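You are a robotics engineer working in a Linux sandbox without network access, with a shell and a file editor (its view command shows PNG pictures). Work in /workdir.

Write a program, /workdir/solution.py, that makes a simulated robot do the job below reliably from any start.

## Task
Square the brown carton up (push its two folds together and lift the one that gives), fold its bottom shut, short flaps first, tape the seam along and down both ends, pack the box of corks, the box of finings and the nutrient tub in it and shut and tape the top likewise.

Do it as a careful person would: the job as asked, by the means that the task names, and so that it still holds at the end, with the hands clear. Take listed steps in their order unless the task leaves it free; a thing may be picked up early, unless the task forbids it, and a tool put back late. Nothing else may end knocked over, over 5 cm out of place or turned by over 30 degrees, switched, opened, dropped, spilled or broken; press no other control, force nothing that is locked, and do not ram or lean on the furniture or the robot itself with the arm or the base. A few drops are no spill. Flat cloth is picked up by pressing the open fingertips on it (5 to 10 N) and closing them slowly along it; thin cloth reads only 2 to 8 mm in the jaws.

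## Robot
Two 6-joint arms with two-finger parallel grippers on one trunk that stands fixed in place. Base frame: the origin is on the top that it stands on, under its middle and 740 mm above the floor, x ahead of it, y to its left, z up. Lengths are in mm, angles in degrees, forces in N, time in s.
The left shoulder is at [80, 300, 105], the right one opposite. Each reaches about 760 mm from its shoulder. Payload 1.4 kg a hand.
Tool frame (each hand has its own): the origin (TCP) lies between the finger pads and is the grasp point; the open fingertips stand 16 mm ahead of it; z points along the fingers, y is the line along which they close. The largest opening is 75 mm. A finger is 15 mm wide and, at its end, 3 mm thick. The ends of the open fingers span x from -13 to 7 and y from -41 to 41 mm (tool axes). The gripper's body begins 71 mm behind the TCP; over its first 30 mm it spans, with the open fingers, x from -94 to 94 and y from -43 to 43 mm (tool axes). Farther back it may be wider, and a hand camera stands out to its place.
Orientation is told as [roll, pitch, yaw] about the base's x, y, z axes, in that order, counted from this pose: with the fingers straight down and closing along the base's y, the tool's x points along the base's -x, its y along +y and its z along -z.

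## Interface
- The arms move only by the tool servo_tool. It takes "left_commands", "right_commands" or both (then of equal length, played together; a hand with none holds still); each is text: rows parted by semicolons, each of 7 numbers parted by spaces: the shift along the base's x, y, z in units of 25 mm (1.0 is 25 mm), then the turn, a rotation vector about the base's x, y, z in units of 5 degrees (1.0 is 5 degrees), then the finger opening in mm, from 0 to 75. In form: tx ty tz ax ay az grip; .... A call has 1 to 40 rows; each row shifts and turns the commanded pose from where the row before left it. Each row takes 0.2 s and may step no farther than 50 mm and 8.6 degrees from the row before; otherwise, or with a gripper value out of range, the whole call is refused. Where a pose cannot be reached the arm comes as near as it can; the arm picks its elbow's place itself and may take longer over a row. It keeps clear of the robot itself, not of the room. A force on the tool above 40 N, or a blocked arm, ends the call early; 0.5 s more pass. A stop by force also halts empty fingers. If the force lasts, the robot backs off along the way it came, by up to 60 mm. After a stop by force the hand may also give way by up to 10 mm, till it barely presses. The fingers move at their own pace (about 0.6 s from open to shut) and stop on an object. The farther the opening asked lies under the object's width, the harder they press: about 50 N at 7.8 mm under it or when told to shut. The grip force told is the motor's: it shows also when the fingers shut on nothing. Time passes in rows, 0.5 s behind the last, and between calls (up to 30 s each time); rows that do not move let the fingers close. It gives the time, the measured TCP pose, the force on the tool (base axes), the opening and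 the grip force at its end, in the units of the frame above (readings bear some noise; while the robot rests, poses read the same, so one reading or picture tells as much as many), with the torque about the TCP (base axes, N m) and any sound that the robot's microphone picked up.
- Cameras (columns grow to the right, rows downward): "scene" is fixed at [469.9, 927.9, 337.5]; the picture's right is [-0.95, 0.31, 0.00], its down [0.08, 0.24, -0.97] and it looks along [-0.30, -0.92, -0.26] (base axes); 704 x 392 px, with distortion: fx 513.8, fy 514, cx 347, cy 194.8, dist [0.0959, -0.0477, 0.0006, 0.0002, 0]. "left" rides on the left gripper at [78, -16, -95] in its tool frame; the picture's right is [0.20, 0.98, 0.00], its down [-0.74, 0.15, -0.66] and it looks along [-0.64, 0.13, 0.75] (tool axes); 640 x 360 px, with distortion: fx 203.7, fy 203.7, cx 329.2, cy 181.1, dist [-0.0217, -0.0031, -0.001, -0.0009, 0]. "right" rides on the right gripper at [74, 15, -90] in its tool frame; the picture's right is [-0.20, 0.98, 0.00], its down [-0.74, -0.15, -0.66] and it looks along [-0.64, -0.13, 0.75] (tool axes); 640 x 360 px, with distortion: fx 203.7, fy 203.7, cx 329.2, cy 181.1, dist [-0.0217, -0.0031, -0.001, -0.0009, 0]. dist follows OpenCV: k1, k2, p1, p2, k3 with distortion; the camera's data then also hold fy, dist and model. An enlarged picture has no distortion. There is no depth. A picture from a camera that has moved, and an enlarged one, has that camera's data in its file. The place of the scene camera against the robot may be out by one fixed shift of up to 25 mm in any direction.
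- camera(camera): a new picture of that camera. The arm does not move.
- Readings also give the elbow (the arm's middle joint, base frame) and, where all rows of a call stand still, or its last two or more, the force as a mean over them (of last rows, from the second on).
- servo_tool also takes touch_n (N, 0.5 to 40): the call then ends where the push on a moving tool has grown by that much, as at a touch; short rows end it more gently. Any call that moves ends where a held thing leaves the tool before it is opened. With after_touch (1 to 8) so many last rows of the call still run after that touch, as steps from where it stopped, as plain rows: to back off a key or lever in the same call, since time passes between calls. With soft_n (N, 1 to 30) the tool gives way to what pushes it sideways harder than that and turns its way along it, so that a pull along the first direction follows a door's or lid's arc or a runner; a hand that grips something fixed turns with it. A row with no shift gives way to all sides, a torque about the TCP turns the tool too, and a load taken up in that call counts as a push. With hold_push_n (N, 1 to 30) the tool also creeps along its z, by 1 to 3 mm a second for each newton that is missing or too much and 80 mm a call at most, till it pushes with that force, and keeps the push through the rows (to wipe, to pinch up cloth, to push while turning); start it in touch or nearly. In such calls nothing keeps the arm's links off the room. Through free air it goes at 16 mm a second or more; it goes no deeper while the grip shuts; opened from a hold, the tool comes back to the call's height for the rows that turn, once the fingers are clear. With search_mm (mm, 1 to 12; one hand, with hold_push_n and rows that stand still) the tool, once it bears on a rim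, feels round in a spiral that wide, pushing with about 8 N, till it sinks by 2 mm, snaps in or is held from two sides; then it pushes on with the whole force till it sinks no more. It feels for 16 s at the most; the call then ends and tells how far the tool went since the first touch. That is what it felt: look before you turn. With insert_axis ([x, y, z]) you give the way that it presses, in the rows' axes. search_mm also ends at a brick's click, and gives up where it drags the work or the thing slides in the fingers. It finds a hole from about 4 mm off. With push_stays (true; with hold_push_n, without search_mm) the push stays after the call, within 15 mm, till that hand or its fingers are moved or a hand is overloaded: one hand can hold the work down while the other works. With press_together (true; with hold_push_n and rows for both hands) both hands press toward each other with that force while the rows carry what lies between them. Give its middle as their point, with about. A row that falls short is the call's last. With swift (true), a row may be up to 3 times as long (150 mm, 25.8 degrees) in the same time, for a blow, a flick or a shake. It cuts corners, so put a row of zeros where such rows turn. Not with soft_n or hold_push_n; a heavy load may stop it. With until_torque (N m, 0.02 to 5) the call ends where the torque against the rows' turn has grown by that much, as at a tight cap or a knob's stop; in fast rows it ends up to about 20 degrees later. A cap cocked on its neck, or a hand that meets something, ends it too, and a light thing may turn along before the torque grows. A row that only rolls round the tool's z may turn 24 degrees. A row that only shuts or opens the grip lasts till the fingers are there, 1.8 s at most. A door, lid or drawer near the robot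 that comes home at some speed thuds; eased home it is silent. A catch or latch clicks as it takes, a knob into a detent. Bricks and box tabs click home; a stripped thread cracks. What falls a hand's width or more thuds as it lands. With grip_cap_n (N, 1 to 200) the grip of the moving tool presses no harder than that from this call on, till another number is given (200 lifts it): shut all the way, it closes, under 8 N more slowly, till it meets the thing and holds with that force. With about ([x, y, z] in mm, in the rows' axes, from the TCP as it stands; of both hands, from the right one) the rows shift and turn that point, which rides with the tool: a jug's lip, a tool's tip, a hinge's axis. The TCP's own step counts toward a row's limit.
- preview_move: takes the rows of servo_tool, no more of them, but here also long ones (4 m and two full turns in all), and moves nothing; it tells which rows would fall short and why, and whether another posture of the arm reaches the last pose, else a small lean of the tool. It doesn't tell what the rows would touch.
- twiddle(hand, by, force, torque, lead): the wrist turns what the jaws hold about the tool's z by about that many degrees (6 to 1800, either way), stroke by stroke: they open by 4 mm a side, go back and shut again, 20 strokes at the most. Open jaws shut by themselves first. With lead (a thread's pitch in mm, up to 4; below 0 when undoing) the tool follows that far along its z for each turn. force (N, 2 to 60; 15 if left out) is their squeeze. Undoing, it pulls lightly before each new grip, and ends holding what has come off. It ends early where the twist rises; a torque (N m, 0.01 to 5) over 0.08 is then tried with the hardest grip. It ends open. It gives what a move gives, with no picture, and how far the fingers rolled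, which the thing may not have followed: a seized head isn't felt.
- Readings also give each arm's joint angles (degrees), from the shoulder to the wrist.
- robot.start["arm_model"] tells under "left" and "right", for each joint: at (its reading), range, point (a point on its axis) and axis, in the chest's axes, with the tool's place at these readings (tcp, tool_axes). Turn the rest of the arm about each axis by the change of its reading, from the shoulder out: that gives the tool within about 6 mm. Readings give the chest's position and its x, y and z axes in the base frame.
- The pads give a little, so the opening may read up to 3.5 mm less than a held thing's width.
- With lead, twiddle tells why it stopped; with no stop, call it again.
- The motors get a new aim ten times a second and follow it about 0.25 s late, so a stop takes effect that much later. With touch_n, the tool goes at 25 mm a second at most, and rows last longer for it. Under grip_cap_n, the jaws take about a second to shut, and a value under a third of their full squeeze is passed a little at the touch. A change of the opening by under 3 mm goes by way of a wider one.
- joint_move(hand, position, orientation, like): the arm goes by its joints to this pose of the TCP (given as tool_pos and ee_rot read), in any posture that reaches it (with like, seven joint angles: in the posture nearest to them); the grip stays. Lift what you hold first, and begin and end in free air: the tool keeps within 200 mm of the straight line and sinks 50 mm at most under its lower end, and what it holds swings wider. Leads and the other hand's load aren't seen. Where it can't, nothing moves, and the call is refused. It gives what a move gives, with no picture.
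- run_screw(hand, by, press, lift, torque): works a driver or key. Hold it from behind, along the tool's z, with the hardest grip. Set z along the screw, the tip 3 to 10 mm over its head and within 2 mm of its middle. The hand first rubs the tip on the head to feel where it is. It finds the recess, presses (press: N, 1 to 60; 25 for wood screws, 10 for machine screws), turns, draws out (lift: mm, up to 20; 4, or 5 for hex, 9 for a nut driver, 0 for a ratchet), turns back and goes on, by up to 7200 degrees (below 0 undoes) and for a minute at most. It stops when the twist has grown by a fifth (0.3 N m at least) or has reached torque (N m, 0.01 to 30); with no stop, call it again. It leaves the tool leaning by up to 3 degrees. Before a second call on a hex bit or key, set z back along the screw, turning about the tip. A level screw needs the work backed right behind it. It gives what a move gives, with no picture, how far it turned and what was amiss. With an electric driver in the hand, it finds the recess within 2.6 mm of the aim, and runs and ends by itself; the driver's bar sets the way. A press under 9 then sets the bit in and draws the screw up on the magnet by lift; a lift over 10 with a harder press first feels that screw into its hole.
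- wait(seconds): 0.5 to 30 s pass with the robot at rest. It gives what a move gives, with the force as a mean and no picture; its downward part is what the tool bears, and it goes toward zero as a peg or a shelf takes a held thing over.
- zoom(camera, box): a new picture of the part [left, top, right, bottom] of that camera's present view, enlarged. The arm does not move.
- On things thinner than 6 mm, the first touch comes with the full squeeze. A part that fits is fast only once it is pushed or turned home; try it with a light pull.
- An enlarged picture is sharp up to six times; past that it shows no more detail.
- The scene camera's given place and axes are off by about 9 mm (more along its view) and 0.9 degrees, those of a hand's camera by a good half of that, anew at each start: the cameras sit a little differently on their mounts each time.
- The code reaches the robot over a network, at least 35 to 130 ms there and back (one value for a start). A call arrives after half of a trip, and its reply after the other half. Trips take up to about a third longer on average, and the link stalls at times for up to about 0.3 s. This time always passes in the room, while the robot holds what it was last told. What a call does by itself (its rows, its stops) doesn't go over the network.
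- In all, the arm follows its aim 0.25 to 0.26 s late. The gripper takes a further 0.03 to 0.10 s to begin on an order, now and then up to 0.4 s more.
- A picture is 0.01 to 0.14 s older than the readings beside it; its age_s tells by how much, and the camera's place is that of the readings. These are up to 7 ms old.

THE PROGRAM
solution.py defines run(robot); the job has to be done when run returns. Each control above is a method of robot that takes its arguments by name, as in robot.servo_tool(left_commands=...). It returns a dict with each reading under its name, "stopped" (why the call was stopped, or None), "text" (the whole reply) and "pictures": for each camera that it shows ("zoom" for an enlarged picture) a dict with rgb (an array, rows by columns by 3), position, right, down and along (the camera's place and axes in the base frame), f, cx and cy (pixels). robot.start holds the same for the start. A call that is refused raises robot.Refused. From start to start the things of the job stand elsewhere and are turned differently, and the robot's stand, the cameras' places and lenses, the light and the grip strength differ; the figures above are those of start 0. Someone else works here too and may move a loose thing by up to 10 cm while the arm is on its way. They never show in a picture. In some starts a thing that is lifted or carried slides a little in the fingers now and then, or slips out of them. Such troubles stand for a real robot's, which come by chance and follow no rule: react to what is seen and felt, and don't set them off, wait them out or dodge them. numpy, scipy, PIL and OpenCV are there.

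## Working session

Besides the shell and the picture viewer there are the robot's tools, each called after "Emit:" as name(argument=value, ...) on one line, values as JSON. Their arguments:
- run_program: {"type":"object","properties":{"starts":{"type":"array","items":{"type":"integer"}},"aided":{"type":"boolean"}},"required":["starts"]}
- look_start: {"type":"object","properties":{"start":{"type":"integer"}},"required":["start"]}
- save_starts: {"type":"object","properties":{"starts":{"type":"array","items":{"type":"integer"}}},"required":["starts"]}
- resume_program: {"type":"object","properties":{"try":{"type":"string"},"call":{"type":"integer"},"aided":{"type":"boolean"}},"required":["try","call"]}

Start 0 reads:
time: 0.0
left_tool_pos: [397.8, 294.1, 126.4]
left_ee_rot: [-0.8, 0.7, 0.2]
left_wrist_force: [-0.3, -0.2, 0.3]
left_wrist_torque: [-0.01, -0.02, 0.02]
left_gripper_width: 74.9
left_grip_force: 0.0
left_joint angles: [0.5, 25.5, 0.0, 73.1, 82.1, 89.2, 0.7]
left_elbow: [194.0, 299.0, 343.0]
right_tool_pos: [398.0, -295.0, 115.9]
right_ee_rot: [0.6, 0.5, -0.2]
right_wrist_force: [-0.5, 0.5, 0.3]
right_wrist_torque: [0.01, 0.0, -0.01]
right_gripper_width: 74.9
right_grip_force: 0.1
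right_joint angles: [0.5, 25.2, 0.0, 75.8, 79.5, 89.4, 0.7]
right_elbow: [192.0, -298.9, 344.1]
chest position: [-0.1, -0.0, 105.1]
chest axes: [[1.0, 0.0, 0.0], [0.0, 1.0, 0.0], [0.0, 0.0, 1.0]]
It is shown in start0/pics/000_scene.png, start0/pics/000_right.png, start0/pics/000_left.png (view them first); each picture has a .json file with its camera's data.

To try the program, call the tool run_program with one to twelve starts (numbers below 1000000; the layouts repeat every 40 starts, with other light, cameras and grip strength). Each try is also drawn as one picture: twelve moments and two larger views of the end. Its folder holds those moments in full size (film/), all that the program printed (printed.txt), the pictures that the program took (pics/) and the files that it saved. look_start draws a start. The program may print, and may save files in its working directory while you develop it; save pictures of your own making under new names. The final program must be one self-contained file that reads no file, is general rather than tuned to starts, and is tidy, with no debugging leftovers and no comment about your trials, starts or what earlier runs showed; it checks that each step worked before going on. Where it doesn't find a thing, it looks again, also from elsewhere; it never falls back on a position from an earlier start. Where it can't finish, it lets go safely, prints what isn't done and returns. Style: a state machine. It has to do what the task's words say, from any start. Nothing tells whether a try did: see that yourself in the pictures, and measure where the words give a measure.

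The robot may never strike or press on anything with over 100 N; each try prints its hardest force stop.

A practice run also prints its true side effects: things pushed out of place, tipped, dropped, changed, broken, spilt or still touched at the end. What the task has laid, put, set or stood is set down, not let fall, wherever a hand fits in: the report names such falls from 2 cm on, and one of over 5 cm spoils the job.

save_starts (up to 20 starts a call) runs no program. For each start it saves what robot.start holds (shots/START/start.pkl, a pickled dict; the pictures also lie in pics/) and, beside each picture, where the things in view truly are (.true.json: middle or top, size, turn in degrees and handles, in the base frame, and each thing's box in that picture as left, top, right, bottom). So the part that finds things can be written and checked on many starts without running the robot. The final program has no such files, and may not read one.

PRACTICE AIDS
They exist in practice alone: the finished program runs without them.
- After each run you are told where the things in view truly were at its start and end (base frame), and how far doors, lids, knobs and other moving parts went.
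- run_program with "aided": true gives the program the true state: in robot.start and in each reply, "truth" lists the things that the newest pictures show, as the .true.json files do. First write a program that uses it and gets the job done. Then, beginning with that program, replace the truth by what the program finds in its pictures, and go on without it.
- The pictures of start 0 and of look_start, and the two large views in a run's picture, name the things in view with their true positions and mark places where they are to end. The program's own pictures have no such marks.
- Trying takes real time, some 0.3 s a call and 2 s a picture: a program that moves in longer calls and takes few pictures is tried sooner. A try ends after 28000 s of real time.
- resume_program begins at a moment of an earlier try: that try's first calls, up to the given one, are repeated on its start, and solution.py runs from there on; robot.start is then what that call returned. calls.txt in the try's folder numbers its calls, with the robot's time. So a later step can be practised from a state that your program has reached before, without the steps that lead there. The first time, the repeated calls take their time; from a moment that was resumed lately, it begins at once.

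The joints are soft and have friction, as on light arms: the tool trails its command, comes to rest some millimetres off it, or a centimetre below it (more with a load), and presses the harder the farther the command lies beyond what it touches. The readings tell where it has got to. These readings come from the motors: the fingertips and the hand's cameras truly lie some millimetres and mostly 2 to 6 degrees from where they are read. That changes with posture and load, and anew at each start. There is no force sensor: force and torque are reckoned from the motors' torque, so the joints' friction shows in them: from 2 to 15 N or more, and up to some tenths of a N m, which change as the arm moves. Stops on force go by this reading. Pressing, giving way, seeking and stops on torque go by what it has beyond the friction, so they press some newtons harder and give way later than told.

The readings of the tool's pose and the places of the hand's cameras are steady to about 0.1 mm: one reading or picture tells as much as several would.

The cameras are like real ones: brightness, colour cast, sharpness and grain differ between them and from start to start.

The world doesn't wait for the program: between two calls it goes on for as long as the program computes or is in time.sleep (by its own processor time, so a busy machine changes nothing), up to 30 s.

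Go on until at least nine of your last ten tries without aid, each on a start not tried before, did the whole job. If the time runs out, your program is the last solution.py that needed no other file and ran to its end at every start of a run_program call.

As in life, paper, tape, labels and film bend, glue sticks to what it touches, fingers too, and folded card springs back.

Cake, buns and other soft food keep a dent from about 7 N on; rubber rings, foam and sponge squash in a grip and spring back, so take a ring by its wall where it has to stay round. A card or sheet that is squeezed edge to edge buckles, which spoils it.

```bash
cd /workdir; ls -laR . | head -50; cat start0/pics/*.json; nproc; free -g; python3 -c "import cv2, numpy, scipy; print(cv2.__version__, numpy.__version__, scipy.__version__)"
```

```text
.:
total 16
drwxr-xr-x  4 agent agent 4096 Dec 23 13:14 .
drwxr-xr-x 22 root  root  4096 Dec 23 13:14 ..
drwxr-xr-x  2 agent agent 4096 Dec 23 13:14 pics
drwxr-xr-x  3 agent agent 4096 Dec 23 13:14 start0

./pics:
total 8
drwxr-xr-x 2 agent agent 4096 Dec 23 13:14 .
drwxr-xr-x 4 agent agent 4096 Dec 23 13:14 ..

./start0:
total 12
drwxr-xr-x 3 agent agent 4096 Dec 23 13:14 .
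drwxr-xr-x 4 agent agent 4096 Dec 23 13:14 ..
drwxr-xr-x 2 agent agent 4096 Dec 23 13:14 pics

./start0/pics:
total 968
drwxr-xr-x 2 agent agent   4096 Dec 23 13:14 .
drwxr-xr-x 3 agent agent   4096 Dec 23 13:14 ..
-rw-r--r-- 1 agent agent    276 Jan  1  1970 000_left.json
-rw-r--r-- 1 agent agent 320058 Jan  1  1970 000_left.png
-rw-r--r-- 1 agent agent    277 Jan  1  1970 000_right.json
-rw-r--r-- 1 agent agent 273683 Jan  1  1970 000_right.png
-rw-r--r-- 1 agent agent    273 Jan  1  1970 000_scene.json
-rw-r--r-- 1 agent agent 371748 Jan  1  1970 000_scene.png
{"position": [322.5, 278.1, 222.9], "right": [-0.2061, 0.9784, -0.0098], "down": [0.7457, 0.1636, 0.6459], "along": [0.6336, 0.1258, -0.7634], "f": 203.7, "cx": 329.2, "cy": 181.1, "fy": 203.7, "dist": [-0.0217, -0.0031, -0.001, -0.0009, 0], "model": "radial", "age_s": 0.022}{"position": [326.1, -280.1, 206.6], "right": [0.2058, 0.9785, 0.0092], "down": [0.7442, -0.1625, 0.6479], "along": [0.6355, -0.1265, -0.7617], "f": 203.7, "cx": 329.2, "cy": 181.1, "fy": 203.7, "dist": [-0.0217, -0.0031, -0.001, -0.0009, 0], "model": "radial", "age_s": 0.026}{"position": [469.9, 927.9, 337.5], "right": [-0.9521, 0.3059, 0.0], "down": [0.0782, 0.2435, -0.9667], "along": [-0.2957, -0.9204, -0.2558], "f": 513.8, "cx": 347.0, "cy": 194.8, "fy": 514.0, "dist": [0.0959, -0.0477, 0.0006, 0.0002, 0], "model": "radial", "age_s": 0.051}2
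               total        used        free      shared  buff/cache   available
Mem:               3           0           3           0           0           3
Swap:              0           0           0
4.12.0 2.3.5 1.16.1
```

View /workdir/start0/pics/000_scene.png

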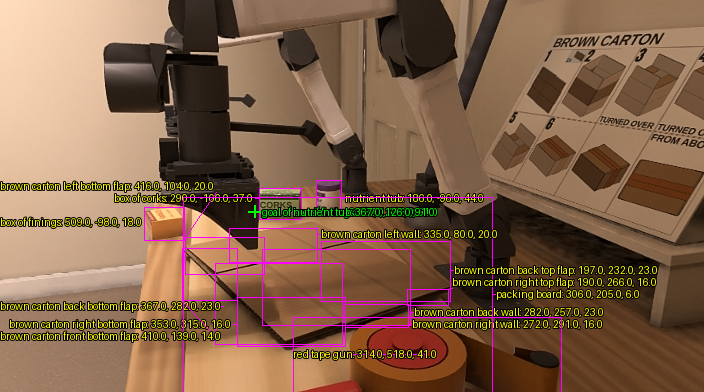

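View /workdir/start0/pics/000_right.png

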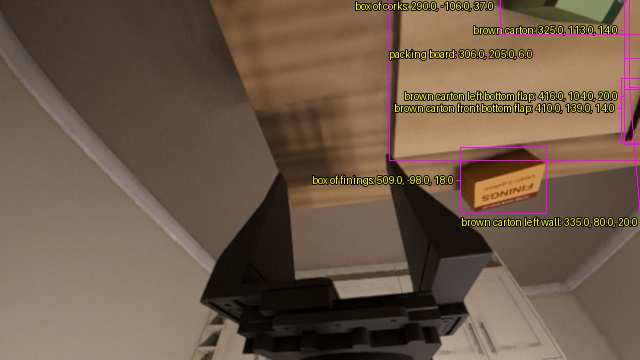

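View /workdir/start0/pics/000_left.png

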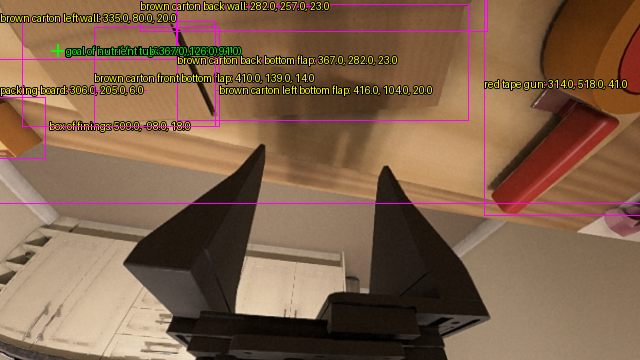

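Emit:
save_starts(starts=[0,1,2,3,4,5,6,7,8,9,10,11,12,13,14,15,16,17,18,19])

```text
shots/0: start.pkl, pics/000_scene.true.json, pics/000_right.true.json, pics/000_left.true.json
shots/1: start.pkl, pics/000_scene.true.json, pics/000_right.true.json, pics/000_left.true.json
shots/2: start.pkl, pics/000_scene.true.json, pics/000_right.true.json, pics/000_left.true.json
shots/3: start.pkl, pics/000_scene.true.json, pics/000_right.true.json, pics/000_left.true.json
shots/4: start.pkl, pics/000_scene.true.json, pics/000_right.true.json, pics/000_left.true.json
shots/5: start.pkl, pics/000_scene.true.json, pics/000_right.true.json, pics/000_left.true.json
shots/6: start.pkl, pics/000_scene.true.json, pics/000_right.true.json, pics/000_left.true.json
shots/7: start.pkl, pics/000_scene.true.json, pics/000_right.true.json, pics/000_left.true.json
shots/8: start.pkl, pics/000_scene.true.json, pics/000_right.true.json, pics/000_left.true.json
shots/9: start.pkl, pics/000_scene.true.json, pics/000_right.true.json, pics/000_left.true.json
shots/10: start.pkl, pics/000_scene.true.json, pics/000_right.true.json, pics/000_left.true.json
shots/11: start.pkl, pics/000_scene.true.json, pics/000_right.true.json, pics/000_left.true.json
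shots/12: start.pkl, pics/000_scene.true.json, pics/000_right.true.json, pics/000_left.true.json
shots/13: start.pkl, pics/000_scene.true.json, pics/000_right.true.json, pics/000_left.true.json
shots/14: start.pkl, pics/000_scene.true.json, pics/000_right.true.json, pics/000_left.true.json
shots/15: start.pkl, pics/000_scene.true.json, pics/000_right.true.json, pics/000_left.true.json
shots/16: start.pkl, pics/000_scene.true.json, pics/000_right.true.json, pics/000_left.true.json
shots/17: start.pkl, pics/000_scene.true.json, pics/000_right.true.json, pics/000_left.true.json
shots/18: start.pkl, pics/000_scene.true.json, pics/000_right.true.json, pics/000_left.true.json
shots/19: start.pkl, pics/000_scene.true.json, pics/000_right.true.json, pics/000_left.true.json
```

Emit:
look_start(start=1)

```text
time: 0.0
left_tool_pos: [398.0, 294.1, 114.9]
left_ee_rot: [-0.7, 0.6, 0.2]
left_wrist_force: [0.7, 0.3, 0.2]
left_wrist_torque: [0.0, 0.01, -0.02]
left_gripper_width: 75.0
left_grip_force: 0.1
left_joint angles: [0.6, 25.3, 0.0, 76.0, 79.3, 89.3, 0.7]
left_elbow: [193.1, 298.9, 344.0]
right_tool_pos: [397.8, -294.2, 122.4]
right_ee_rot: [0.6, 1.2, -0.3]
right_wrist_force: [-0.5, 0.9, 0.4]
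right_wrist_torque: [0.02, -0.03, -0.01]
right_gripper_width: 75.0
right_grip_force: 0.0
right_joint angles: [0.6, 25.9, 0.0, 73.5, 81.8, 89.4, 0.9]
right_elbow: [194.8, -299.1, 342.1]
chest position: [-0.1, 0.1, 105.0]
chest axes: [[1.0, 0.0, 0.0], [0.0, 1.0, 0.0], [0.0, 0.0, 1.0]]
pictures: runs/002_start1/pics/000_scene.png, runs/002_start1/pics/000_right.png, runs/002_start1/pics/000_left.png
```

```bash
cd /workdir; ls -R shots/0; cat shots/0/pics/000_scene.true.json; echo; python3 -c "
import pickle
d=pickle.load(open('shots/0/start.pkl','rb'))
for k,v in d.items():
    if k=='pictures':
        for c,p in v.items(): print(c,{a:(b if a!='rgb' else b.shape) for a,b in p.items()})
    else: print(k,':',v)
"
```

```text
shots/0:
pics
start.pkl

shots/0/pics:
000_left.json
000_left.png
000_left.true.json
000_right.json
000_right.png
000_right.true.json
000_scene.json
000_scene.png
000_scene.true.json
{"time_s": 0.0, "things": [{"name": "brown carton", "centre": [325.0, 113.0, 14.0], "size": [220.0, 101.0, 4.0], "yaw": 107.0, "tilt": 0, "foot_top_z": [12.0, 16.0]}, {"name": "box of corks", "centre": [290.0, -106.0, 37.0], "size": [92.0, 48.0, 50.0], "yaw": -18.0, "tilt": 0, "foot_top_z": [12.0, 62.0], "box": [259, 188, 301, 219]}, {"name": "brown carton inside", "top": [367.0, 126.0, 91.0], "size": [208.0, 138.0], "yaw": 107.0}, {"name": "box of finings", "centre": [509.0, -98.0, 18.0], "size": [75.0, 36.0, 55.0], "yaw": 102.0, "tilt": 90, "foot_top_z": [0.0, 36.0], "box": [144, 207, 184, 240]}, {"name": "nutrient tub", "centre": [186.0, -96.0, 44.0], "size": [50.0, 50.0, 64.0], "yaw": 87.0, "tilt": 0, "foot_top_z": [12.0, 76.0], "box": [316, 180, 341, 216]}, {"name": "brown carton back bottom flap", "centre": [367.0, 282.0, 23.0], "handles": [[385.0, 325.0, 23.0]], "moves":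 "turns", "axis": [-0.29, 0.96, 0.0], "pivot": [330.0, 272.0, 23.0], "now": 0.0, "shut_open": [90.0, 0.0], "box": [215, 263, 342, 344]}, {"name": "brown carton right bottom flap", "centre": [353.0, 315.0, 16.0], "handles": [[388.0, 300.0, 16.0]], "moves": "turns", "axis": [0.29, -0.96, -0.03], "pivot": [316.0, 304.0, 16.0], "now": -0.0, "shut_open": [90.0, 0.0], "box": [237, 297, 345, 346]}, {"name": "brown carton back wall", "centre": [282.0, 257.0, 23.0], "moves": "turns", "axis": [0.96, 0.29, 0.0], "pivot": [250.0, 362.0, 21.0], "now": 178.0, "shut_open": [90.0, 0.0], "box": [262, 249, 410, 325]}, {"name": "brown carton right wall", "centre": [272.0, 291.0, 16.0], "moves": "turns", "axis": [0.96, 0.29, 0.0], "pivot": [293.0, 219.0, 16.0], "now": 2.0, "shut_open": [90.0, 0.0], "box": [345, 304, 408, 327]}, {"name": "packing board", "centre": [306.0, 205.0, 6.0], "size": [860.0, 330.0, 12.0], "yaw": 88.0, "tilt": 0, "foot_top_z": [0.0, 12.0], "box": [183, 197, 492, 394]}, {"name": "brown carton front bottom flap", "centre": [410.0, 139.0, 14.0], "handles": [[448.0, 113.0, 14.0]], "moves": "turns", "axis": [0.29, -0.96, 0.0], "pivot": [373.0, 128.0, 14.0], "now": 0.0, "shut_open": [90.0, 0.0], "box": [182, 248, 237, 300]}, {"name": "brown carton left bottom flap", "centre": [416.0, 104.0, 20.0], "handles": [[438.0, 136.0, 21.0]], "moves": "turns", "axis": [-0.29, 0.96, 0.03], "pivot": [379.0, 93.0, 20.0], "now": 0.0, "shut_open": [90.0, 0.0], "box": [185, 237, 264, 274]}, {"name": "brown carton back top flap", "centre": [197.0, 232.0, 23.0], "handles": [[168.0, 223.0, 23.0]], "moves": "turns", "axis": [0.29, -0.96, 0.0], "pivot": [233.0, 243.0, 23.0], "now": 0.0, "shut_open": [90.0, 0.0], "box": [321, 241, 450, 301]}, {"name": "brown carton right top flap", "centre": [190.0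, 266.0, 16.0], "handles": [[162.0, 258.0, 16.0]], "moves": "turns", "axis": [-0.29, 0.96, 0.03], "pivot": [227.0, 277.0, 16.0], "now": -0.0, "shut_open": [90.0, 0.0], "box": [407, 289, 448, 305]}, {"name": "brown carton left wall", "centre": [335.0, 80.0, 20.0], "moves": "turns", "axis": [0.96, 0.29, 0.0], "pivot": [313.0, 152.0, 21.0], "now": 2.0, "shut_open": [90.0, 0.0], "box": [229, 228, 317, 262]}, {"name": "red tape gun", "centre": [314.0, 518.0, 41.0], "size": [307.0, 125.0, 58.0], "yaw": -177.0, "tilt": 0, "foot_top_z": [12.0, 70.0], "handles": [[406.0, 540.0, 41.0]], "box": [293, 317, 561, 395]}]}
stopped : None
text : time: 0.0
left_tool_pos: [397.8, 294.1, 126.4]
left_ee_rot: [-0.8, 0.7, 0.2]
left_wrist_force: [-0.3, -0.2, 0.3]
left_wrist_torque: [-0.01, -0.02, 0.02]
left_gripper_width: 74.9
left_grip_force: 0.0
left_joint angles: [0.5, 25.5, 0.0, 73.1, 82.1, 89.2, 0.7]
left_elbow: [194.0, 299.0, 343.0]
right_tool_pos: [398.0, -295.0, 115.9]
right_ee_rot: [0.6, 0.5, -0.2]
right_wrist_force: [-0.5, 0.5, 0.3]
right_wrist_torque: [0.01, 0.0, -0.01]
right_gripper_width: 74.9
right_grip_force: 0.1
right_joint angles: [0.5, 25.2, 0.0, 75.8, 79.5, 89.4, 0.7]
right_elbow: [192.0, -298.9, 344.1]
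chest position: [-0.1, -0.0, 105.1]
chest axes: [[1.0, 0.0, 0.0], [0.0, 1.0, 0.0], [0.0, 0.0, 1.0]]
time : 0.0
left_tool_pos : [397.8, 294.1, 126.4]
left_ee_rot : [-0.8, 0.7, 0.2]
left_wrist_force : [-0.3, -0.2, 0.3]
left_wrist_torque : [-0.01, -0.02, 0.02]
left_gripper_width : 74.9
left_grip_force : 0.0
left_joint angles : [0.5, 25.5, 0.0, 73.1, 82.1, 89.2, 0.7]
left_elbow : [194.0, 299.0, 343.0]
right_tool_pos : [398.0, -295.0, 115.9]
right_ee_rot : [0.6, 0.5, -0.2]
right_wrist_force : [-0.5, 0.5, 0.3]
right_wrist_torque : [0.01, 0.0, -0.01]
right_gripper_width : 74.9
right_grip_force : 0.1
right_joint angles : [0.5, 25.2, 0.0, 75.8, 79.5, 89.4, 0.7]
right_elbow : [192.0, -298.9, 344.1]
chest position : [-0.1, -0.0, 105.1]
chest axes : [[1.0, 0.0, 0.0], [0.0, 1.0, 0.0], [0.0, 0.0, 1.0]]
scene {'position': array([469.9, 927.9, 337.5]), 'right': array([-0.9521,  0.3059,  0.    ]), 'down': array([ 0.0782,  0.2435, -0.9667]), 'along': array([-0.2957, -0.9204, -0.2558]), 'f': 513.8, 'cx': 347.0, 'cy': 194.8, 'fy': 514.0, 'dist': array([ 0.0959, -0.0477,  0.0006,  0.0002,  0.    ]), 'model': 'radial', 'age_s': 0.051, 'rgb': (392, 704, 3)}
right {'position': array([ 326.1, -280.1,  206.6]), 'right': array([0.2058, 0.9785, 0.0092]), 'down': array([ 0.7442, -0.1625,  0.6479]), 'along': array([ 0.6355, -0.1265, -0.7617]), 'f': 203.7, 'cx': 329.2, 'cy': 181.1, 'fy': 203.7, 'dist': array([-0.0217, -0.0031, -0.001 , -0.0009,  0.    ]), 'model': 'radial', 'age_s': 0.026, 'rgb': (360, 640, 3)}
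left {'position': array([322.5, 278.1, 222.9]), 'right': array([-0.2061,  0.9784, -0.0098]), 'down': array([0.7457, 0.1636, 0.6459]), 'along': array([ 0.6336,  0.1258, -0.7634]), 'f': 203.7, 'cx': 329.2, 'cy': 181.1, 'fy': 203.7, 'dist': array([-0.0217, -0.0031, -0.001 , -0.0009,  0.    ]), 'model': 'radial', 'age_s': 0.022, 'rgb': (360, 640, 3)}
arm_model : {'left': {'at': [0.51, 25.47, 0.0, 73.09, 82.13, 89.22, 0.73], 'range': [[-148.0, 173.0], [-88.0, 118.0], [0.0, 0.0], [2.0, 175.0], [-88.0, 88.0], [2.0, 178.0], [-118.0, 118.0]], 'point': [[60.0, 300.0, -40.9], [80.0, 299.8, 0.0], [80.0, 299.8, 0.0], [193.5, 298.8, 238.4], [444.7, 296.5, 261.3], [483.3, 296.2, 186.8], [443.4, 296.1, 152.0]], 'axis': [[0.0, 0.0, -1.0], [0.009, 1.0, 0.0], [0.0, 0.0, 0.0], [0.009, 1.0, 0.0], [0.009, 1.0, 0.0], [0.9999, -0.009, -0.012], [0.0121, 0.0135, 0.9998]], 'slides': [False, False, False, False, False, False, False], 'tcp': [397.8, 294.1, 21.5], 'tool_axes': [[-0.9999, -0.0037, 0.0122], [-0.0039, 0.9999, -0.0135], [-0.0121, -0.0135, -0.9998]]}, 'right': {'at': [0.5, 25.21, 0.0, 75.83, 79.49, 89.42, 0.66], 'range': [[-148.0, 173.0], [-88.0, 118.0], [0.0, 0.0], [2.0, 175.0], [-88.0, 88.0], [2.0, 178.0], [-118.0, 118.0]], 'point': [[60.0, -300.0, -40.9], [80.0, -299.8, 0.0], [80.0, -299.8, 0.0], [192.4, -298.8, 238.9], [444.4, -296.6, 250.9], [483.2, -296.3, 176.5], [443.4, -296.3, 141.6]], 'axis': [[0.0, 0.0, 1.0], [-0.0088, 1.0, 0.0], [0.0, 0.0, 0.0], [-0.0088, 1.0, 0.0], [-0.0088, 1.0, 0.0], [-0.9999, -0.0088, 0.0093], [-0.0093, 0.01, -0.9999]], 'slides': [False, False, False, False, False, False, False], 'tcp': [398.1, -294.8, 11.0], 'tool_axes': [[-1.0, 0.0027, 0.0094], [0.0028, 0.9999, 0.01], [-0.0093, 0.01, -0.9999]]}}
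```

Emit:
save_starts(starts=[20,21,22,23,24,25,26,27,28,29,30,31,32,33,34,35,36,37,38,39])

```text
shots/20: start.pkl, pics/000_scene.true.json, pics/000_right.true.json, pics/000_left.true.json
shots/21: start.pkl, pics/000_scene.true.json, pics/000_right.true.json, pics/000_left.true.json
shots/22: start.pkl, pics/000_scene.true.json, pics/000_right.true.json, pics/000_left.true.json
shots/23: start.pkl, pics/000_scene.true.json, pics/000_right.true.json, pics/000_left.true.json
shots/24: start.pkl, pics/000_scene.true.json, pics/000_right.true.json, pics/000_left.true.json
shots/25: start.pkl, pics/000_scene.true.json, pics/000_right.true.json, pics/000_left.true.json
shots/26: start.pkl, pics/000_scene.true.json, pics/000_right.true.json, pics/000_left.true.json
shots/27: start.pkl, pics/000_scene.true.json, pics/000_right.true.json, pics/000_left.true.json
shots/28: start.pkl, pics/000_scene.true.json, pics/000_right.true.json, pics/000_left.true.json
shots/29: start.pkl, pics/000_scene.true.json, pics/000_right.true.json, pics/000_left.true.json
shots/30: start.pkl, pics/000_scene.true.json, pics/000_right.true.json, pics/000_left.true.json
shots/31: start.pkl, pics/000_scene.true.json, pics/000_right.true.json, pics/000_left.true.json
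shots/32: start.pkl, pics/000_scene.true.json, pics/000_right.true.json, pics/000_left.true.json
shots/33: start.pkl, pics/000_scene.true.json, pics/000_right.true.json, pics/000_left.true.json
shots/34: start.pkl, pics/000_scene.true.json, pics/000_right.true.json, pics/000_left.true.json
shots/35: start.pkl, pics/000_scene.true.json, pics/000_right.true.json, pics/000_left.true.json
shots/36: start.pkl, pics/000_scene.true.json, pics/000_right.true.json, pics/000_left.true.json
shots/37: start.pkl, pics/000_scene.true.json, pics/000_right.true.json, pics/000_left.true.json
shots/38: start.pkl, pics/000_scene.true.json, pics/000_right.true.json, pics/000_left.true.json
shots/39: start.pkl, pics/000_scene.true.json, pics/000_right.true.json, pics/000_left.true.json
```

```bash
cd /workdir; cat > tr.py <<'E'
import json,glob,sys
def things(s):
    d={}
    for f in glob.glob(f'shots/{s}/pics/*.true.json'):
        for t in json.load(open(f))['things']:
            d[t['name']]=t
    return d
if __name__=='__main__':
  for s in range(40):
    d=things(s)
    print(s,end=' ')
    for n,t in sorted(d.items()):
        if 'moves' in t: continue
        print('|',n.replace('brown ','').replace('box of ','')[:9],[int(x) for x in t.get('centre',t.get('top'))],[int(x) for x in t['size']],int(t['yaw']),t.get('tilt'),end=' ')
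    print()
E
python3 tr.py; python3 -c "
from PIL import Image
for k in range(2):
    W=Image.new('RGB',(704*3,392*4))
    for i in range(12):
        W.paste(Image.open(f'shots/{k*12+i}/pics/000_scene.png'),((i%3)*704,(i//3)*392))
    W.save(f'pics/m{k}.png')
"
```

```text
0 | corks [290, -106, 37] [92, 48, 50] -18 0 | finings [509, -98, 18] [75, 36, 55] 102 90 | carton [325, 113, 14] [220, 101, 4] 107 0 | carton in [367, 126, 91] [208, 138] 107 None | nutrient  [186, -96, 44] [50, 50, 64] 87 0 | packing b [306, 205, 6] [860, 330, 12] 88 0 | red tape  [314, 518, 41] [307, 125, 58] -177 0 
1 | corks [273, -126, 37] [92, 48, 50] 155 0 | finings [447, -68, 40] [75, 36, 55] 170 0 | carton [297, 96, 14] [220, 101, 4] 96 0 | carton in [341, 101, 91] [208, 138] 96 None | nutrient  [385, -186, 44] [50, 50, 64] -158 0 | packing b [303, 201, 6] [860, 330, 12] 90 0 | red tape  [300, 514, 41] [307, 125, 58] -175 0 
2 | corks [189, -103, 37] [92, 48, 50] -40 0 | finings [342, -148, 40] [75, 36, 55] -92 0 | carton in [400, 173, 91] [208, 138] 89 None | nutrient  [310, -45, 44] [50, 50, 64] 88 0 | packing b [336, 248, 6] [860, 330, 12] 89 0 | red tape  [335, 561, 41] [307, 125, 58] -176 0 
3 | corks [243, -228, 37] [92, 48, 50] 163 0 | finings [372, -369, 40] [75, 36, 55] 73 0 | carton [282, -45, 14] [220, 101, 4] 93 0 | carton in [327, -43, 91] [208, 138] 93 None | nutrient  [288, -348, 44] [50, 50, 64] 116 0 | packing b [328, 0, 6] [860, 330, 12] 91 0 | red tape  [321, 313, 41] [307, 125, 58] -174 0 
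4 | corks [195, -210, 37] [92, 48, 50] -132 0 | finings [321, -211, 40] [75, 36, 55] -127 0 | carton [351, 89, 14] [220, 101, 4] 88 0 | carton in [396, 87, 91] [208, 138] 88 None | nutrient  [272, -82, 44] [50, 50, 64] 13 0 | packing b [334, 165, 6] [860, 330, 12] 88 0 | red tape  [344, 478, 41] [307, 125, 58] -177 0 
5 | finings [345, -98, 40] [75, 36, 55] -74 0 | carton [342, 143, 14] [220, 101, 4] 89 0 | carton in [387, 143, 91] [208, 138] 89 None | nutrient  [465, -60, 44] [50, 50, 64] 5 0 | packing b [323, 219, 6] [860, 330, 12] 89 0 | red tape  [324, 531, 41] [307, 125, 58] -176 0 
6 | corks [189, -83, 37] [92, 48, 50] -74 0 | finings [452, 32, 40] [75, 36, 55] 44 0 | carton in [280, 111, 91] [208, 138] 69 None | nutrient  [403, -114, 44] [50, 50, 64] -30 0 | packing b [330, 205, 6] [860, 330, 12] 88 0 | red tape  [336, 518, 41] [307, 125, 58] -177 0 
7 | corks [289, -248, 37] [92, 48, 50] 57 0 | carton [361, 81, 14] [220, 101, 4] 163 0 | carton in [375, 123, 91] [208, 138] 163 None | nutrient  [290, -102, 44] [50, 50, 64] 178 0 | packing b [331, 140, 6] [860, 330, 12] 87 0 | red tape  [342, 453, 41] [307, 125, 58] -178 0 
8 | corks [221, -16, 37] [92, 48, 50] 28 0 | finings [82, -17, 18] [75, 36, 55] -84 90 | carton [331, 157, 14] [220, 101, 4] 87 0 | carton in [375, 154, 91] [208, 138] 87 None | nutrient  [219, -147, 44] [50, 50, 64] 99 0 | packing b [315, 233, 6] [860, 330, 12] 87 0 | red tape  [331, 545, 41] [307, 125, 58] -178 0 
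9 | corks [510, -173, 31] [92, 48, 50] 88 19 | carton [370, 43, 14] [220, 101, 4] 85 0 | carton in [414, 39, 91] [208, 138] 85 None | nutrient  [391, -195, 44] [50, 50, 64] 150 0 | packing b [330, 182, 6] [860, 330, 12] 89 0 | red tape  [332, 495, 41] [307, 125, 58] -176 0 
10 | corks [264, -85, 37] [92, 48, 50] 166 0 | finings [129, -108, 36] [75, 36, 55] 47 13 | carton [315, 70, 14] [220, 101, 4] 82 0 | carton in [359, 64, 91] [208, 138] 82 None | nutrient  [350, -195, 44] [50, 50, 64] -117 0 | packing b [321, 135, 6] [860, 330, 12] 89 0 | red tape  [325, 448, 41] [307, 125, 58] -176 0 
11 | corks [232, -215, 37] [92, 48, 50] -86 0 | finings [322, -229, 40] [75, 36, 55] 103 0 | carton [348, -25, 14] [220, 101, 4] 89 0 | carton in [392, -26, 91] [208, 138] 89 None | nutrient  [421, -181, 44] [50, 50, 64] -148 0 | packing b [329, 50, 6] [860, 330, 12] 89 0 | red tape  [329, 363, 41] [307, 125, 58] -176 0 
12 | corks [228, -151, 37] [92, 48, 50] 61 0 | finings [461, -101, 40] [75, 36, 55] 75 0 | carton [355, 131, 14] [220, 101, 4] 92 0 | carton in [400, 132, 91] [208, 138] 92 None | nutrient  [460, -21, 44] [50, 50, 64] -88 0 | packing b [333, 205, 6] [860, 330, 12] 92 0 | red tape  [320, 518, 41] [307, 125, 58] -173 0 
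13 | corks [253, -170, 37] [92, 48, 50] 36 0 | finings [369, -122, 40] [75, 36, 55] -115 0 | carton [299, 114, 14] [220, 101, 4] 103 0 | carton in [342, 124, 91] [208, 138] 103 None | nutrient  [204, -75, 44] [50, 50, 64] 177 0 | packing b [339, 206, 6] [860, 330, 12] 90 0 | red tape  [333, 519, 41] [307, 125, 58] -175 0 
14 | corks [239, -222, 37] [92, 48, 50] 116 0 | finings [517, -118, 28] [75, 36, 55] 90 0 | carton in [348, 111, 91] [208, 138] -173 None | nutrient  [343, -174, 44] [50, 50, 64] -165 0 | packing b [323, 162, 6] [860, 330, 12] 91 0 | red tape  [312, 475, 41] [307, 125, 58] -174 0 
15 | corks [177, -31, 37] [92, 48, 50] 95 0 | finings [291, -190, 40] [75, 36, 55] -125 0 | carton [354, 86, 14] [220, 101, 4] 89 0 | carton in [399, 85, 91] [208, 138] 89 None | nutrient  [183, -118, 44] [50, 50, 64] -93 0 | packing b [335, 161, 6] [860, 330, 12] 89 0 | red tape  [334, 474, 41] [307, 125, 58] -176 0 
16 | corks [188, -179, 37] [92, 48, 50] -32 0 | finings [315, -173, 40] [75, 36, 55] 98 0 | carton in [388, 200, 91] [208, 138] 166 None | nutrient  [478, -104, 44] [50, 50, 64] -39 0 | packing b [337, 151, 6] [860, 330, 12] 88 0 | red tape  [346, 463, 41] [307, 125, 58] -177 0 
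17 | corks [179, -60, 37] [92, 48, 50] -19 0 | finings [210, -172, 40] [75, 36, 55] -86 0 | carton [334, 120, 14] [220, 101, 4] 89 0 | carton in [378, 119, 91] [208, 138] 89 None | nutrient  [401, -148, 44] [50, 50, 64] -68 0 | packing b [315, 196, 6] [860, 330, 12] 89 0 | red tape  [319, 508, 41] [307, 125, 58] -176 0 
18 | corks [177, -52, 37] [92, 48, 50] 1 0 | finings [459, -10, 40] [75, 36, 55] 175 0 | carton [350, 131, 14] [220, 101, 4] 92 0 | carton in [395, 133, 91] [208, 138] 92 None | nutrient  [486, -93, 44] [50, 50, 64] 147 0 | packing b [327, 205, 6] [860, 330, 12] 92 0 | red tape  [310, 517, 41] [307, 125, 58] -173 0 
19 | corks [380, -130, 37] [92, 48, 50] 83 0 | finings [147, -72, 35] [75, 36, 55] -132 11 | carton in [397, 194, 91] [208, 138] 91 None | nutrient  [352, 27, 44] [50, 50, 64] 7 0 | packing b [331, 267, 6] [860, 330, 12] 91 0 | red tape  [319, 580, 41] [307, 125, 58] -174 0 
20 | corks [219, -157, 37] [92, 48, 50] -14 0 | finings [367, -122, 40] [75, 36, 55] -139 0 | carton [358, 138, 14] [220, 101, 4] 90 0 | carton in [403, 138, 91] [208, 138] 90 None | nutrient  [476, -125, 44] [50, 50, 64] -170 0 | packing b [338, 213, 6] [860, 330, 12] 90 0 | red tape  [333, 526, 41] [307, 125, 58] -175 0 
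21 | corks [191, -104, 37] [92, 48, 50] -84 0 | finings [382, -165, 40] [75, 36, 55] 77 0 | carton [313, 109, 14] [220, 101, 4] 96 0 | carton in [358, 114, 91] [208, 138] 96 None | nutrient  [457, -58, 44] [50, 50, 64] -86 0 | packing b [339, 186, 6] [860, 330, 12] 89 0 | red tape  [339, 499, 41] [307, 125, 58] -176 0 
22 | corks [242, -93, 37] [92, 48, 50] 157 0 | finings [323, -16, 40] [75, 36, 55] -13 0 | carton in [395, 172, 91] [208, 138] 88 None | nutrient  [384, -88, 44] [50, 50, 64] -88 0 | packing b [333, 249, 6] [860, 330, 12] 88 0 
23 | corks [439, -79, 37] [92, 48, 50] 73 0 | finings [230, -95, 40] [75, 36, 55] -54 0 | carton [336, 109, 14] [220, 101, 4] 87 0 | carton in [380, 107, 91] [208, 138] 87 None | nutrient  [267, -194, 44] [50, 50, 64] -168 0 | packing b [339, 203, 6] [860, 330, 12] 88 0 | red tape  [346, 516, 41] [307, 125, 58] -177 0 
24 | corks [162, -140, 37] [92, 48, 50] -103 0 | finings [446, -161, 40] [75, 36, 55] 107 0 | carton [356, 102, 14] [220, 101, 4] 96 0 | carton in [400, 107, 91] [208, 138] 96 None | nutrient  [372, -136, 44] [50, 50, 64] 10 0 | packing b [311, 189, 6] [860, 330, 12] 89 0 | red tape  [313, 502, 41] [307, 125, 58] -176 0 
25 | corks [167, -142, 36] [92, 48, 50] 149 13 | finings [318, -142, 40] [75, 36, 55] 77 0 | carton [326, 65, 14] [220, 101, 4] 102 0 | carton in [370, 74, 91] [208, 138] 102 None | nutrient  [399, -149, 44] [50, 50, 64] 153 0 | packing b [333, 170, 6] [860, 330, 12] 91 0 | red tape  [322, 483, 41] [307, 125, 58] -174 0 
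26 | corks [175, -180, 37] [92, 48, 50] -135 0 | finings [93, -55, 18] [75, 36, 55] -99 90 | carton [348, 120, 14] [220, 101, 4] 88 0 | carton in [393, 118, 91] [208, 138] 88 None | nutrient  [320, -69, 44] [50, 50, 64] 122 0 | packing b [331, 196, 6] [860, 330, 12] 88 0 | red tape  [340, 508, 41] [307, 125, 58] -177 0 
27 | corks [175, -182, 37] [92, 48, 50] -99 0 | finings [264, -317, 40] [75, 36, 55] 128 0 | carton [304, -32, 14] [220, 101, 4] 74 0 | carton in [346, -45, 91] [208, 138] 74 None | nutrient  [433, -301, 44] [50, 50, 64] 147 0 | packing b [329, 35, 6] [860, 330, 12] 89 0 | red tape  [330, 347, 41] [307, 125, 58] -176 0 
28 | corks [137, -61, 33] [92, 48, 50] -103 15 | finings [253, -18, 40] [75, 36, 55] 164 0 | carton [345, 141, 14] [220, 101, 4] 89 0 | carton in [390, 140, 91] [208, 138] 89 None | nutrient  [450, -23, 44] [50, 50, 64] -5 0 | packing b [327, 216, 6] [860, 330, 12] 89 0 
29 | corks [117, -53, 30] [92, 48, 50] -99 15 | finings [386, -103, 40] [75, 36, 55] 46 0 | carton [336, 192, 14] [220, 101, 4] 90 0 | carton in [380, 192, 91] [208, 138] 90 None | nutrient  [173, 105, 44] [50, 50, 64] -7 0 | packing b [315, 266, 6] [860, 330, 12] 90 0 | red tape  [310, 579, 41] [307, 125, 58] -175 0 
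30 | corks [180, -114, 37] [92, 48, 50] -135 0 | finings [370, -57, 40] [75, 36, 55] 170 0 | carton [356, 163, 14] [220, 101, 4] 91 0 | carton in [400, 164, 91] [208, 138] 91 None | nutrient  [438, -131, 44] [50, 50, 64] -148 0 | packing b [334, 237, 6] [860, 330, 12] 91 0 | red tape  [324, 550, 41] [307, 125, 58] -174 0 
31 | corks [212, -121, 37] [92, 48, 50] 110 0 | finings [307, -154, 40] [75, 36, 55] 18 0 | carton [326, 77, 14] [220, 101, 4] 90 0 | carton in [370, 77, 91] [208, 138] 90 None | nutrient  [459, -146, 44] [50, 50, 64] 126 0 | packing b [326, 215, 6] [860, 330, 12] 90 0 | red tape  [325, 527, 41] [307, 125, 58] -175 0 
32 | corks [220, -69, 37] [92, 48, 50] -166 0 | finings [271, -209, 40] [75, 36, 55] -100 0 | carton [348, 84, 14] [220, 101, 4] 91 0 | carton in [393, 85, 91] [208, 138] 91 None | nutrient  [456, -94, 44] [50, 50, 64] 101 0 | packing b [327, 159, 6] [860, 330, 12] 91 0 | red tape  [319, 471, 41] [307, 125, 58] -174 0 
33 | corks [213, -135, 37] [92, 48, 50] -168 0 | finings [330, -266, 40] [75, 36, 55] 91 0 | carton [339, 55, 14] [220, 101, 4] 90 0 | carton in [384, 54, 91] [208, 138] 90 None | nutrient  [433, -224, 44] [50, 50, 64] -13 0 | packing b [320, 130, 6] [860, 330, 12] 90 0 | red tape  [319, 443, 41] [307, 125, 58] -175 0 
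34 | corks [225, -70, 37] [92, 48, 50] -8 0 | finings [288, -183, 40] [75, 36, 55] 44 0 | carton [358, 85, 14] [220, 101, 4] 90 0 | carton in [402, 85, 91] [208, 138] 90 None | nutrient  [448, -125, 44] [50, 50, 64] -95 0 | packing b [295, 195, 6] [860, 330, 12] 89 0 | red tape  [298, 508, 41] [307, 125, 58] -176 0 
35 | corks [225, -147, 37] [92, 48, 50] 73 0 | finings [372, -139, 40] [75, 36, 55] 95 0 | carton in [337, 164, 91] [208, 138] 57 None | nutrient  [98, 11, 24] [50, 50, 64] -92 89 | packing b [338, 243, 6] [860, 330, 12] 88 0 
36 | corks [170, -238, 37] [92, 48, 50] 160 0 | finings [406, -373, 40] [75, 36, 55] -115 0 | carton [394, -49, 14] [220, 101, 4] 87 0 | carton in [439, -51, 91] [208, 138] 87 None | nutrient  [222, -404, 44] [50, 50, 64] -22 0 | red tape  [341, 300, 41] [307, 125, 58] -178 0 
37 | corks [372, -169, 37] [92, 48, 50] -176 0 | finings [350, -272, 40] [75, 36, 55] 170 0 | carton [341, -15, 14] [220, 101, 4] 91 0 | carton in [385, -15, 91] [208, 138] 91 None | nutrient  [441, -267, 44] [50, 50, 64] 15 0 | packing b [319, 59, 6] [860, 330, 12] 91 0 | red tape  [310, 372, 41] [307, 125, 58] -174 0 
38 | corks [353, -77, 37] [92, 48, 50] 176 0 | finings [125, -111, 18] [75, 36, 55] 97 90 | carton in [383, 103, 91] [208, 138] 76 None | nutrient  [475, -180, 44] [50, 50, 64] -153 0 | packing b [333, 193, 6] [860, 330, 12] 91 0 | red tape  [321, 506, 41] [307, 125, 58] -174 0 
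39 | corks [169, -11, 37] [92, 48, 50] -35 0 | finings [300, -116, 40] [75, 36, 55] -164 0 | carton [321, 147, 14] [220, 101, 4] 88 0 | carton in [366, 145, 91] [208, 138] 88 None | nutrient  [516, -104, 24] [50, 50, 64] 88 90 | packing b [305, 222, 6] [860, 330, 12] 88 0 | red tape  [314, 535, 41] [307, 125, 58] -177 0 
```

View /workdir/pics/m0.png

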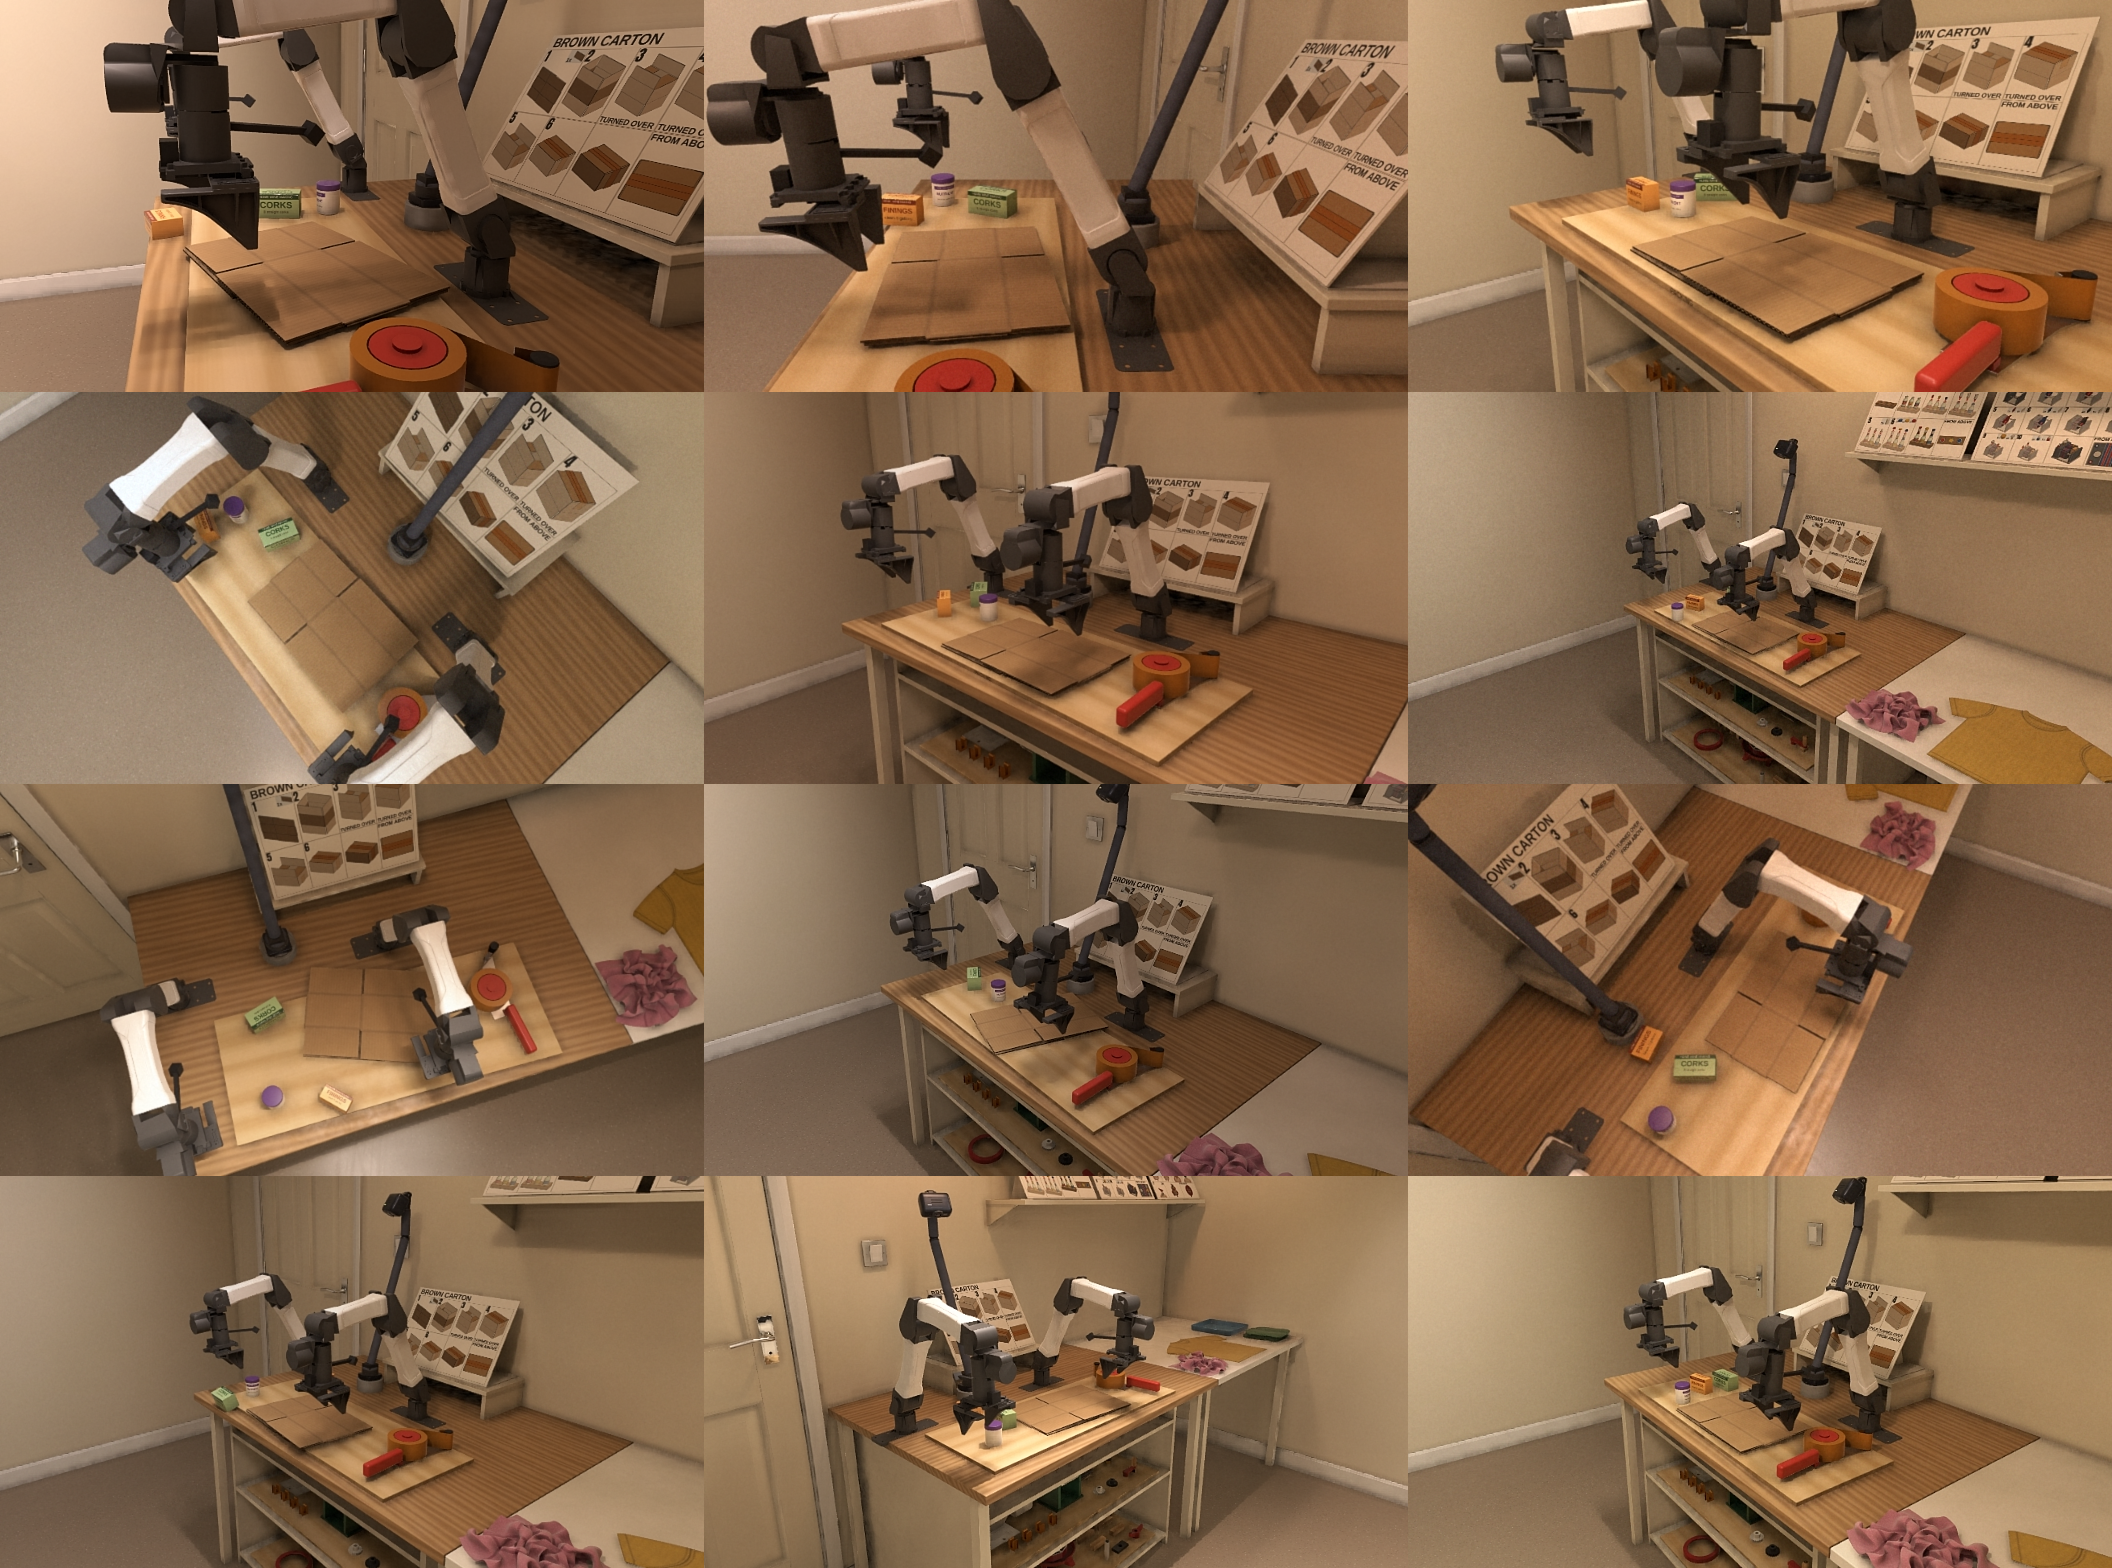

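```bash
cd /workdir; cat > solution.py <<'E'
import numpy as np, json
from PIL import Image
def run(robot):
    print(json.dumps(robot.start.get('truth')))
    print([a for a in dir(robot) if not a.startswith('_')])
    for i,b in enumerate([[440,0,704,180],[480,240,704,392],[200,190,540,360],[220,20,460,230]]):
        r=robot.zoom(camera='scene',box=b)
        print(r.keys(), r['pictures']['zoom']['rgb'].shape)
E
```

```text
(no output)
```

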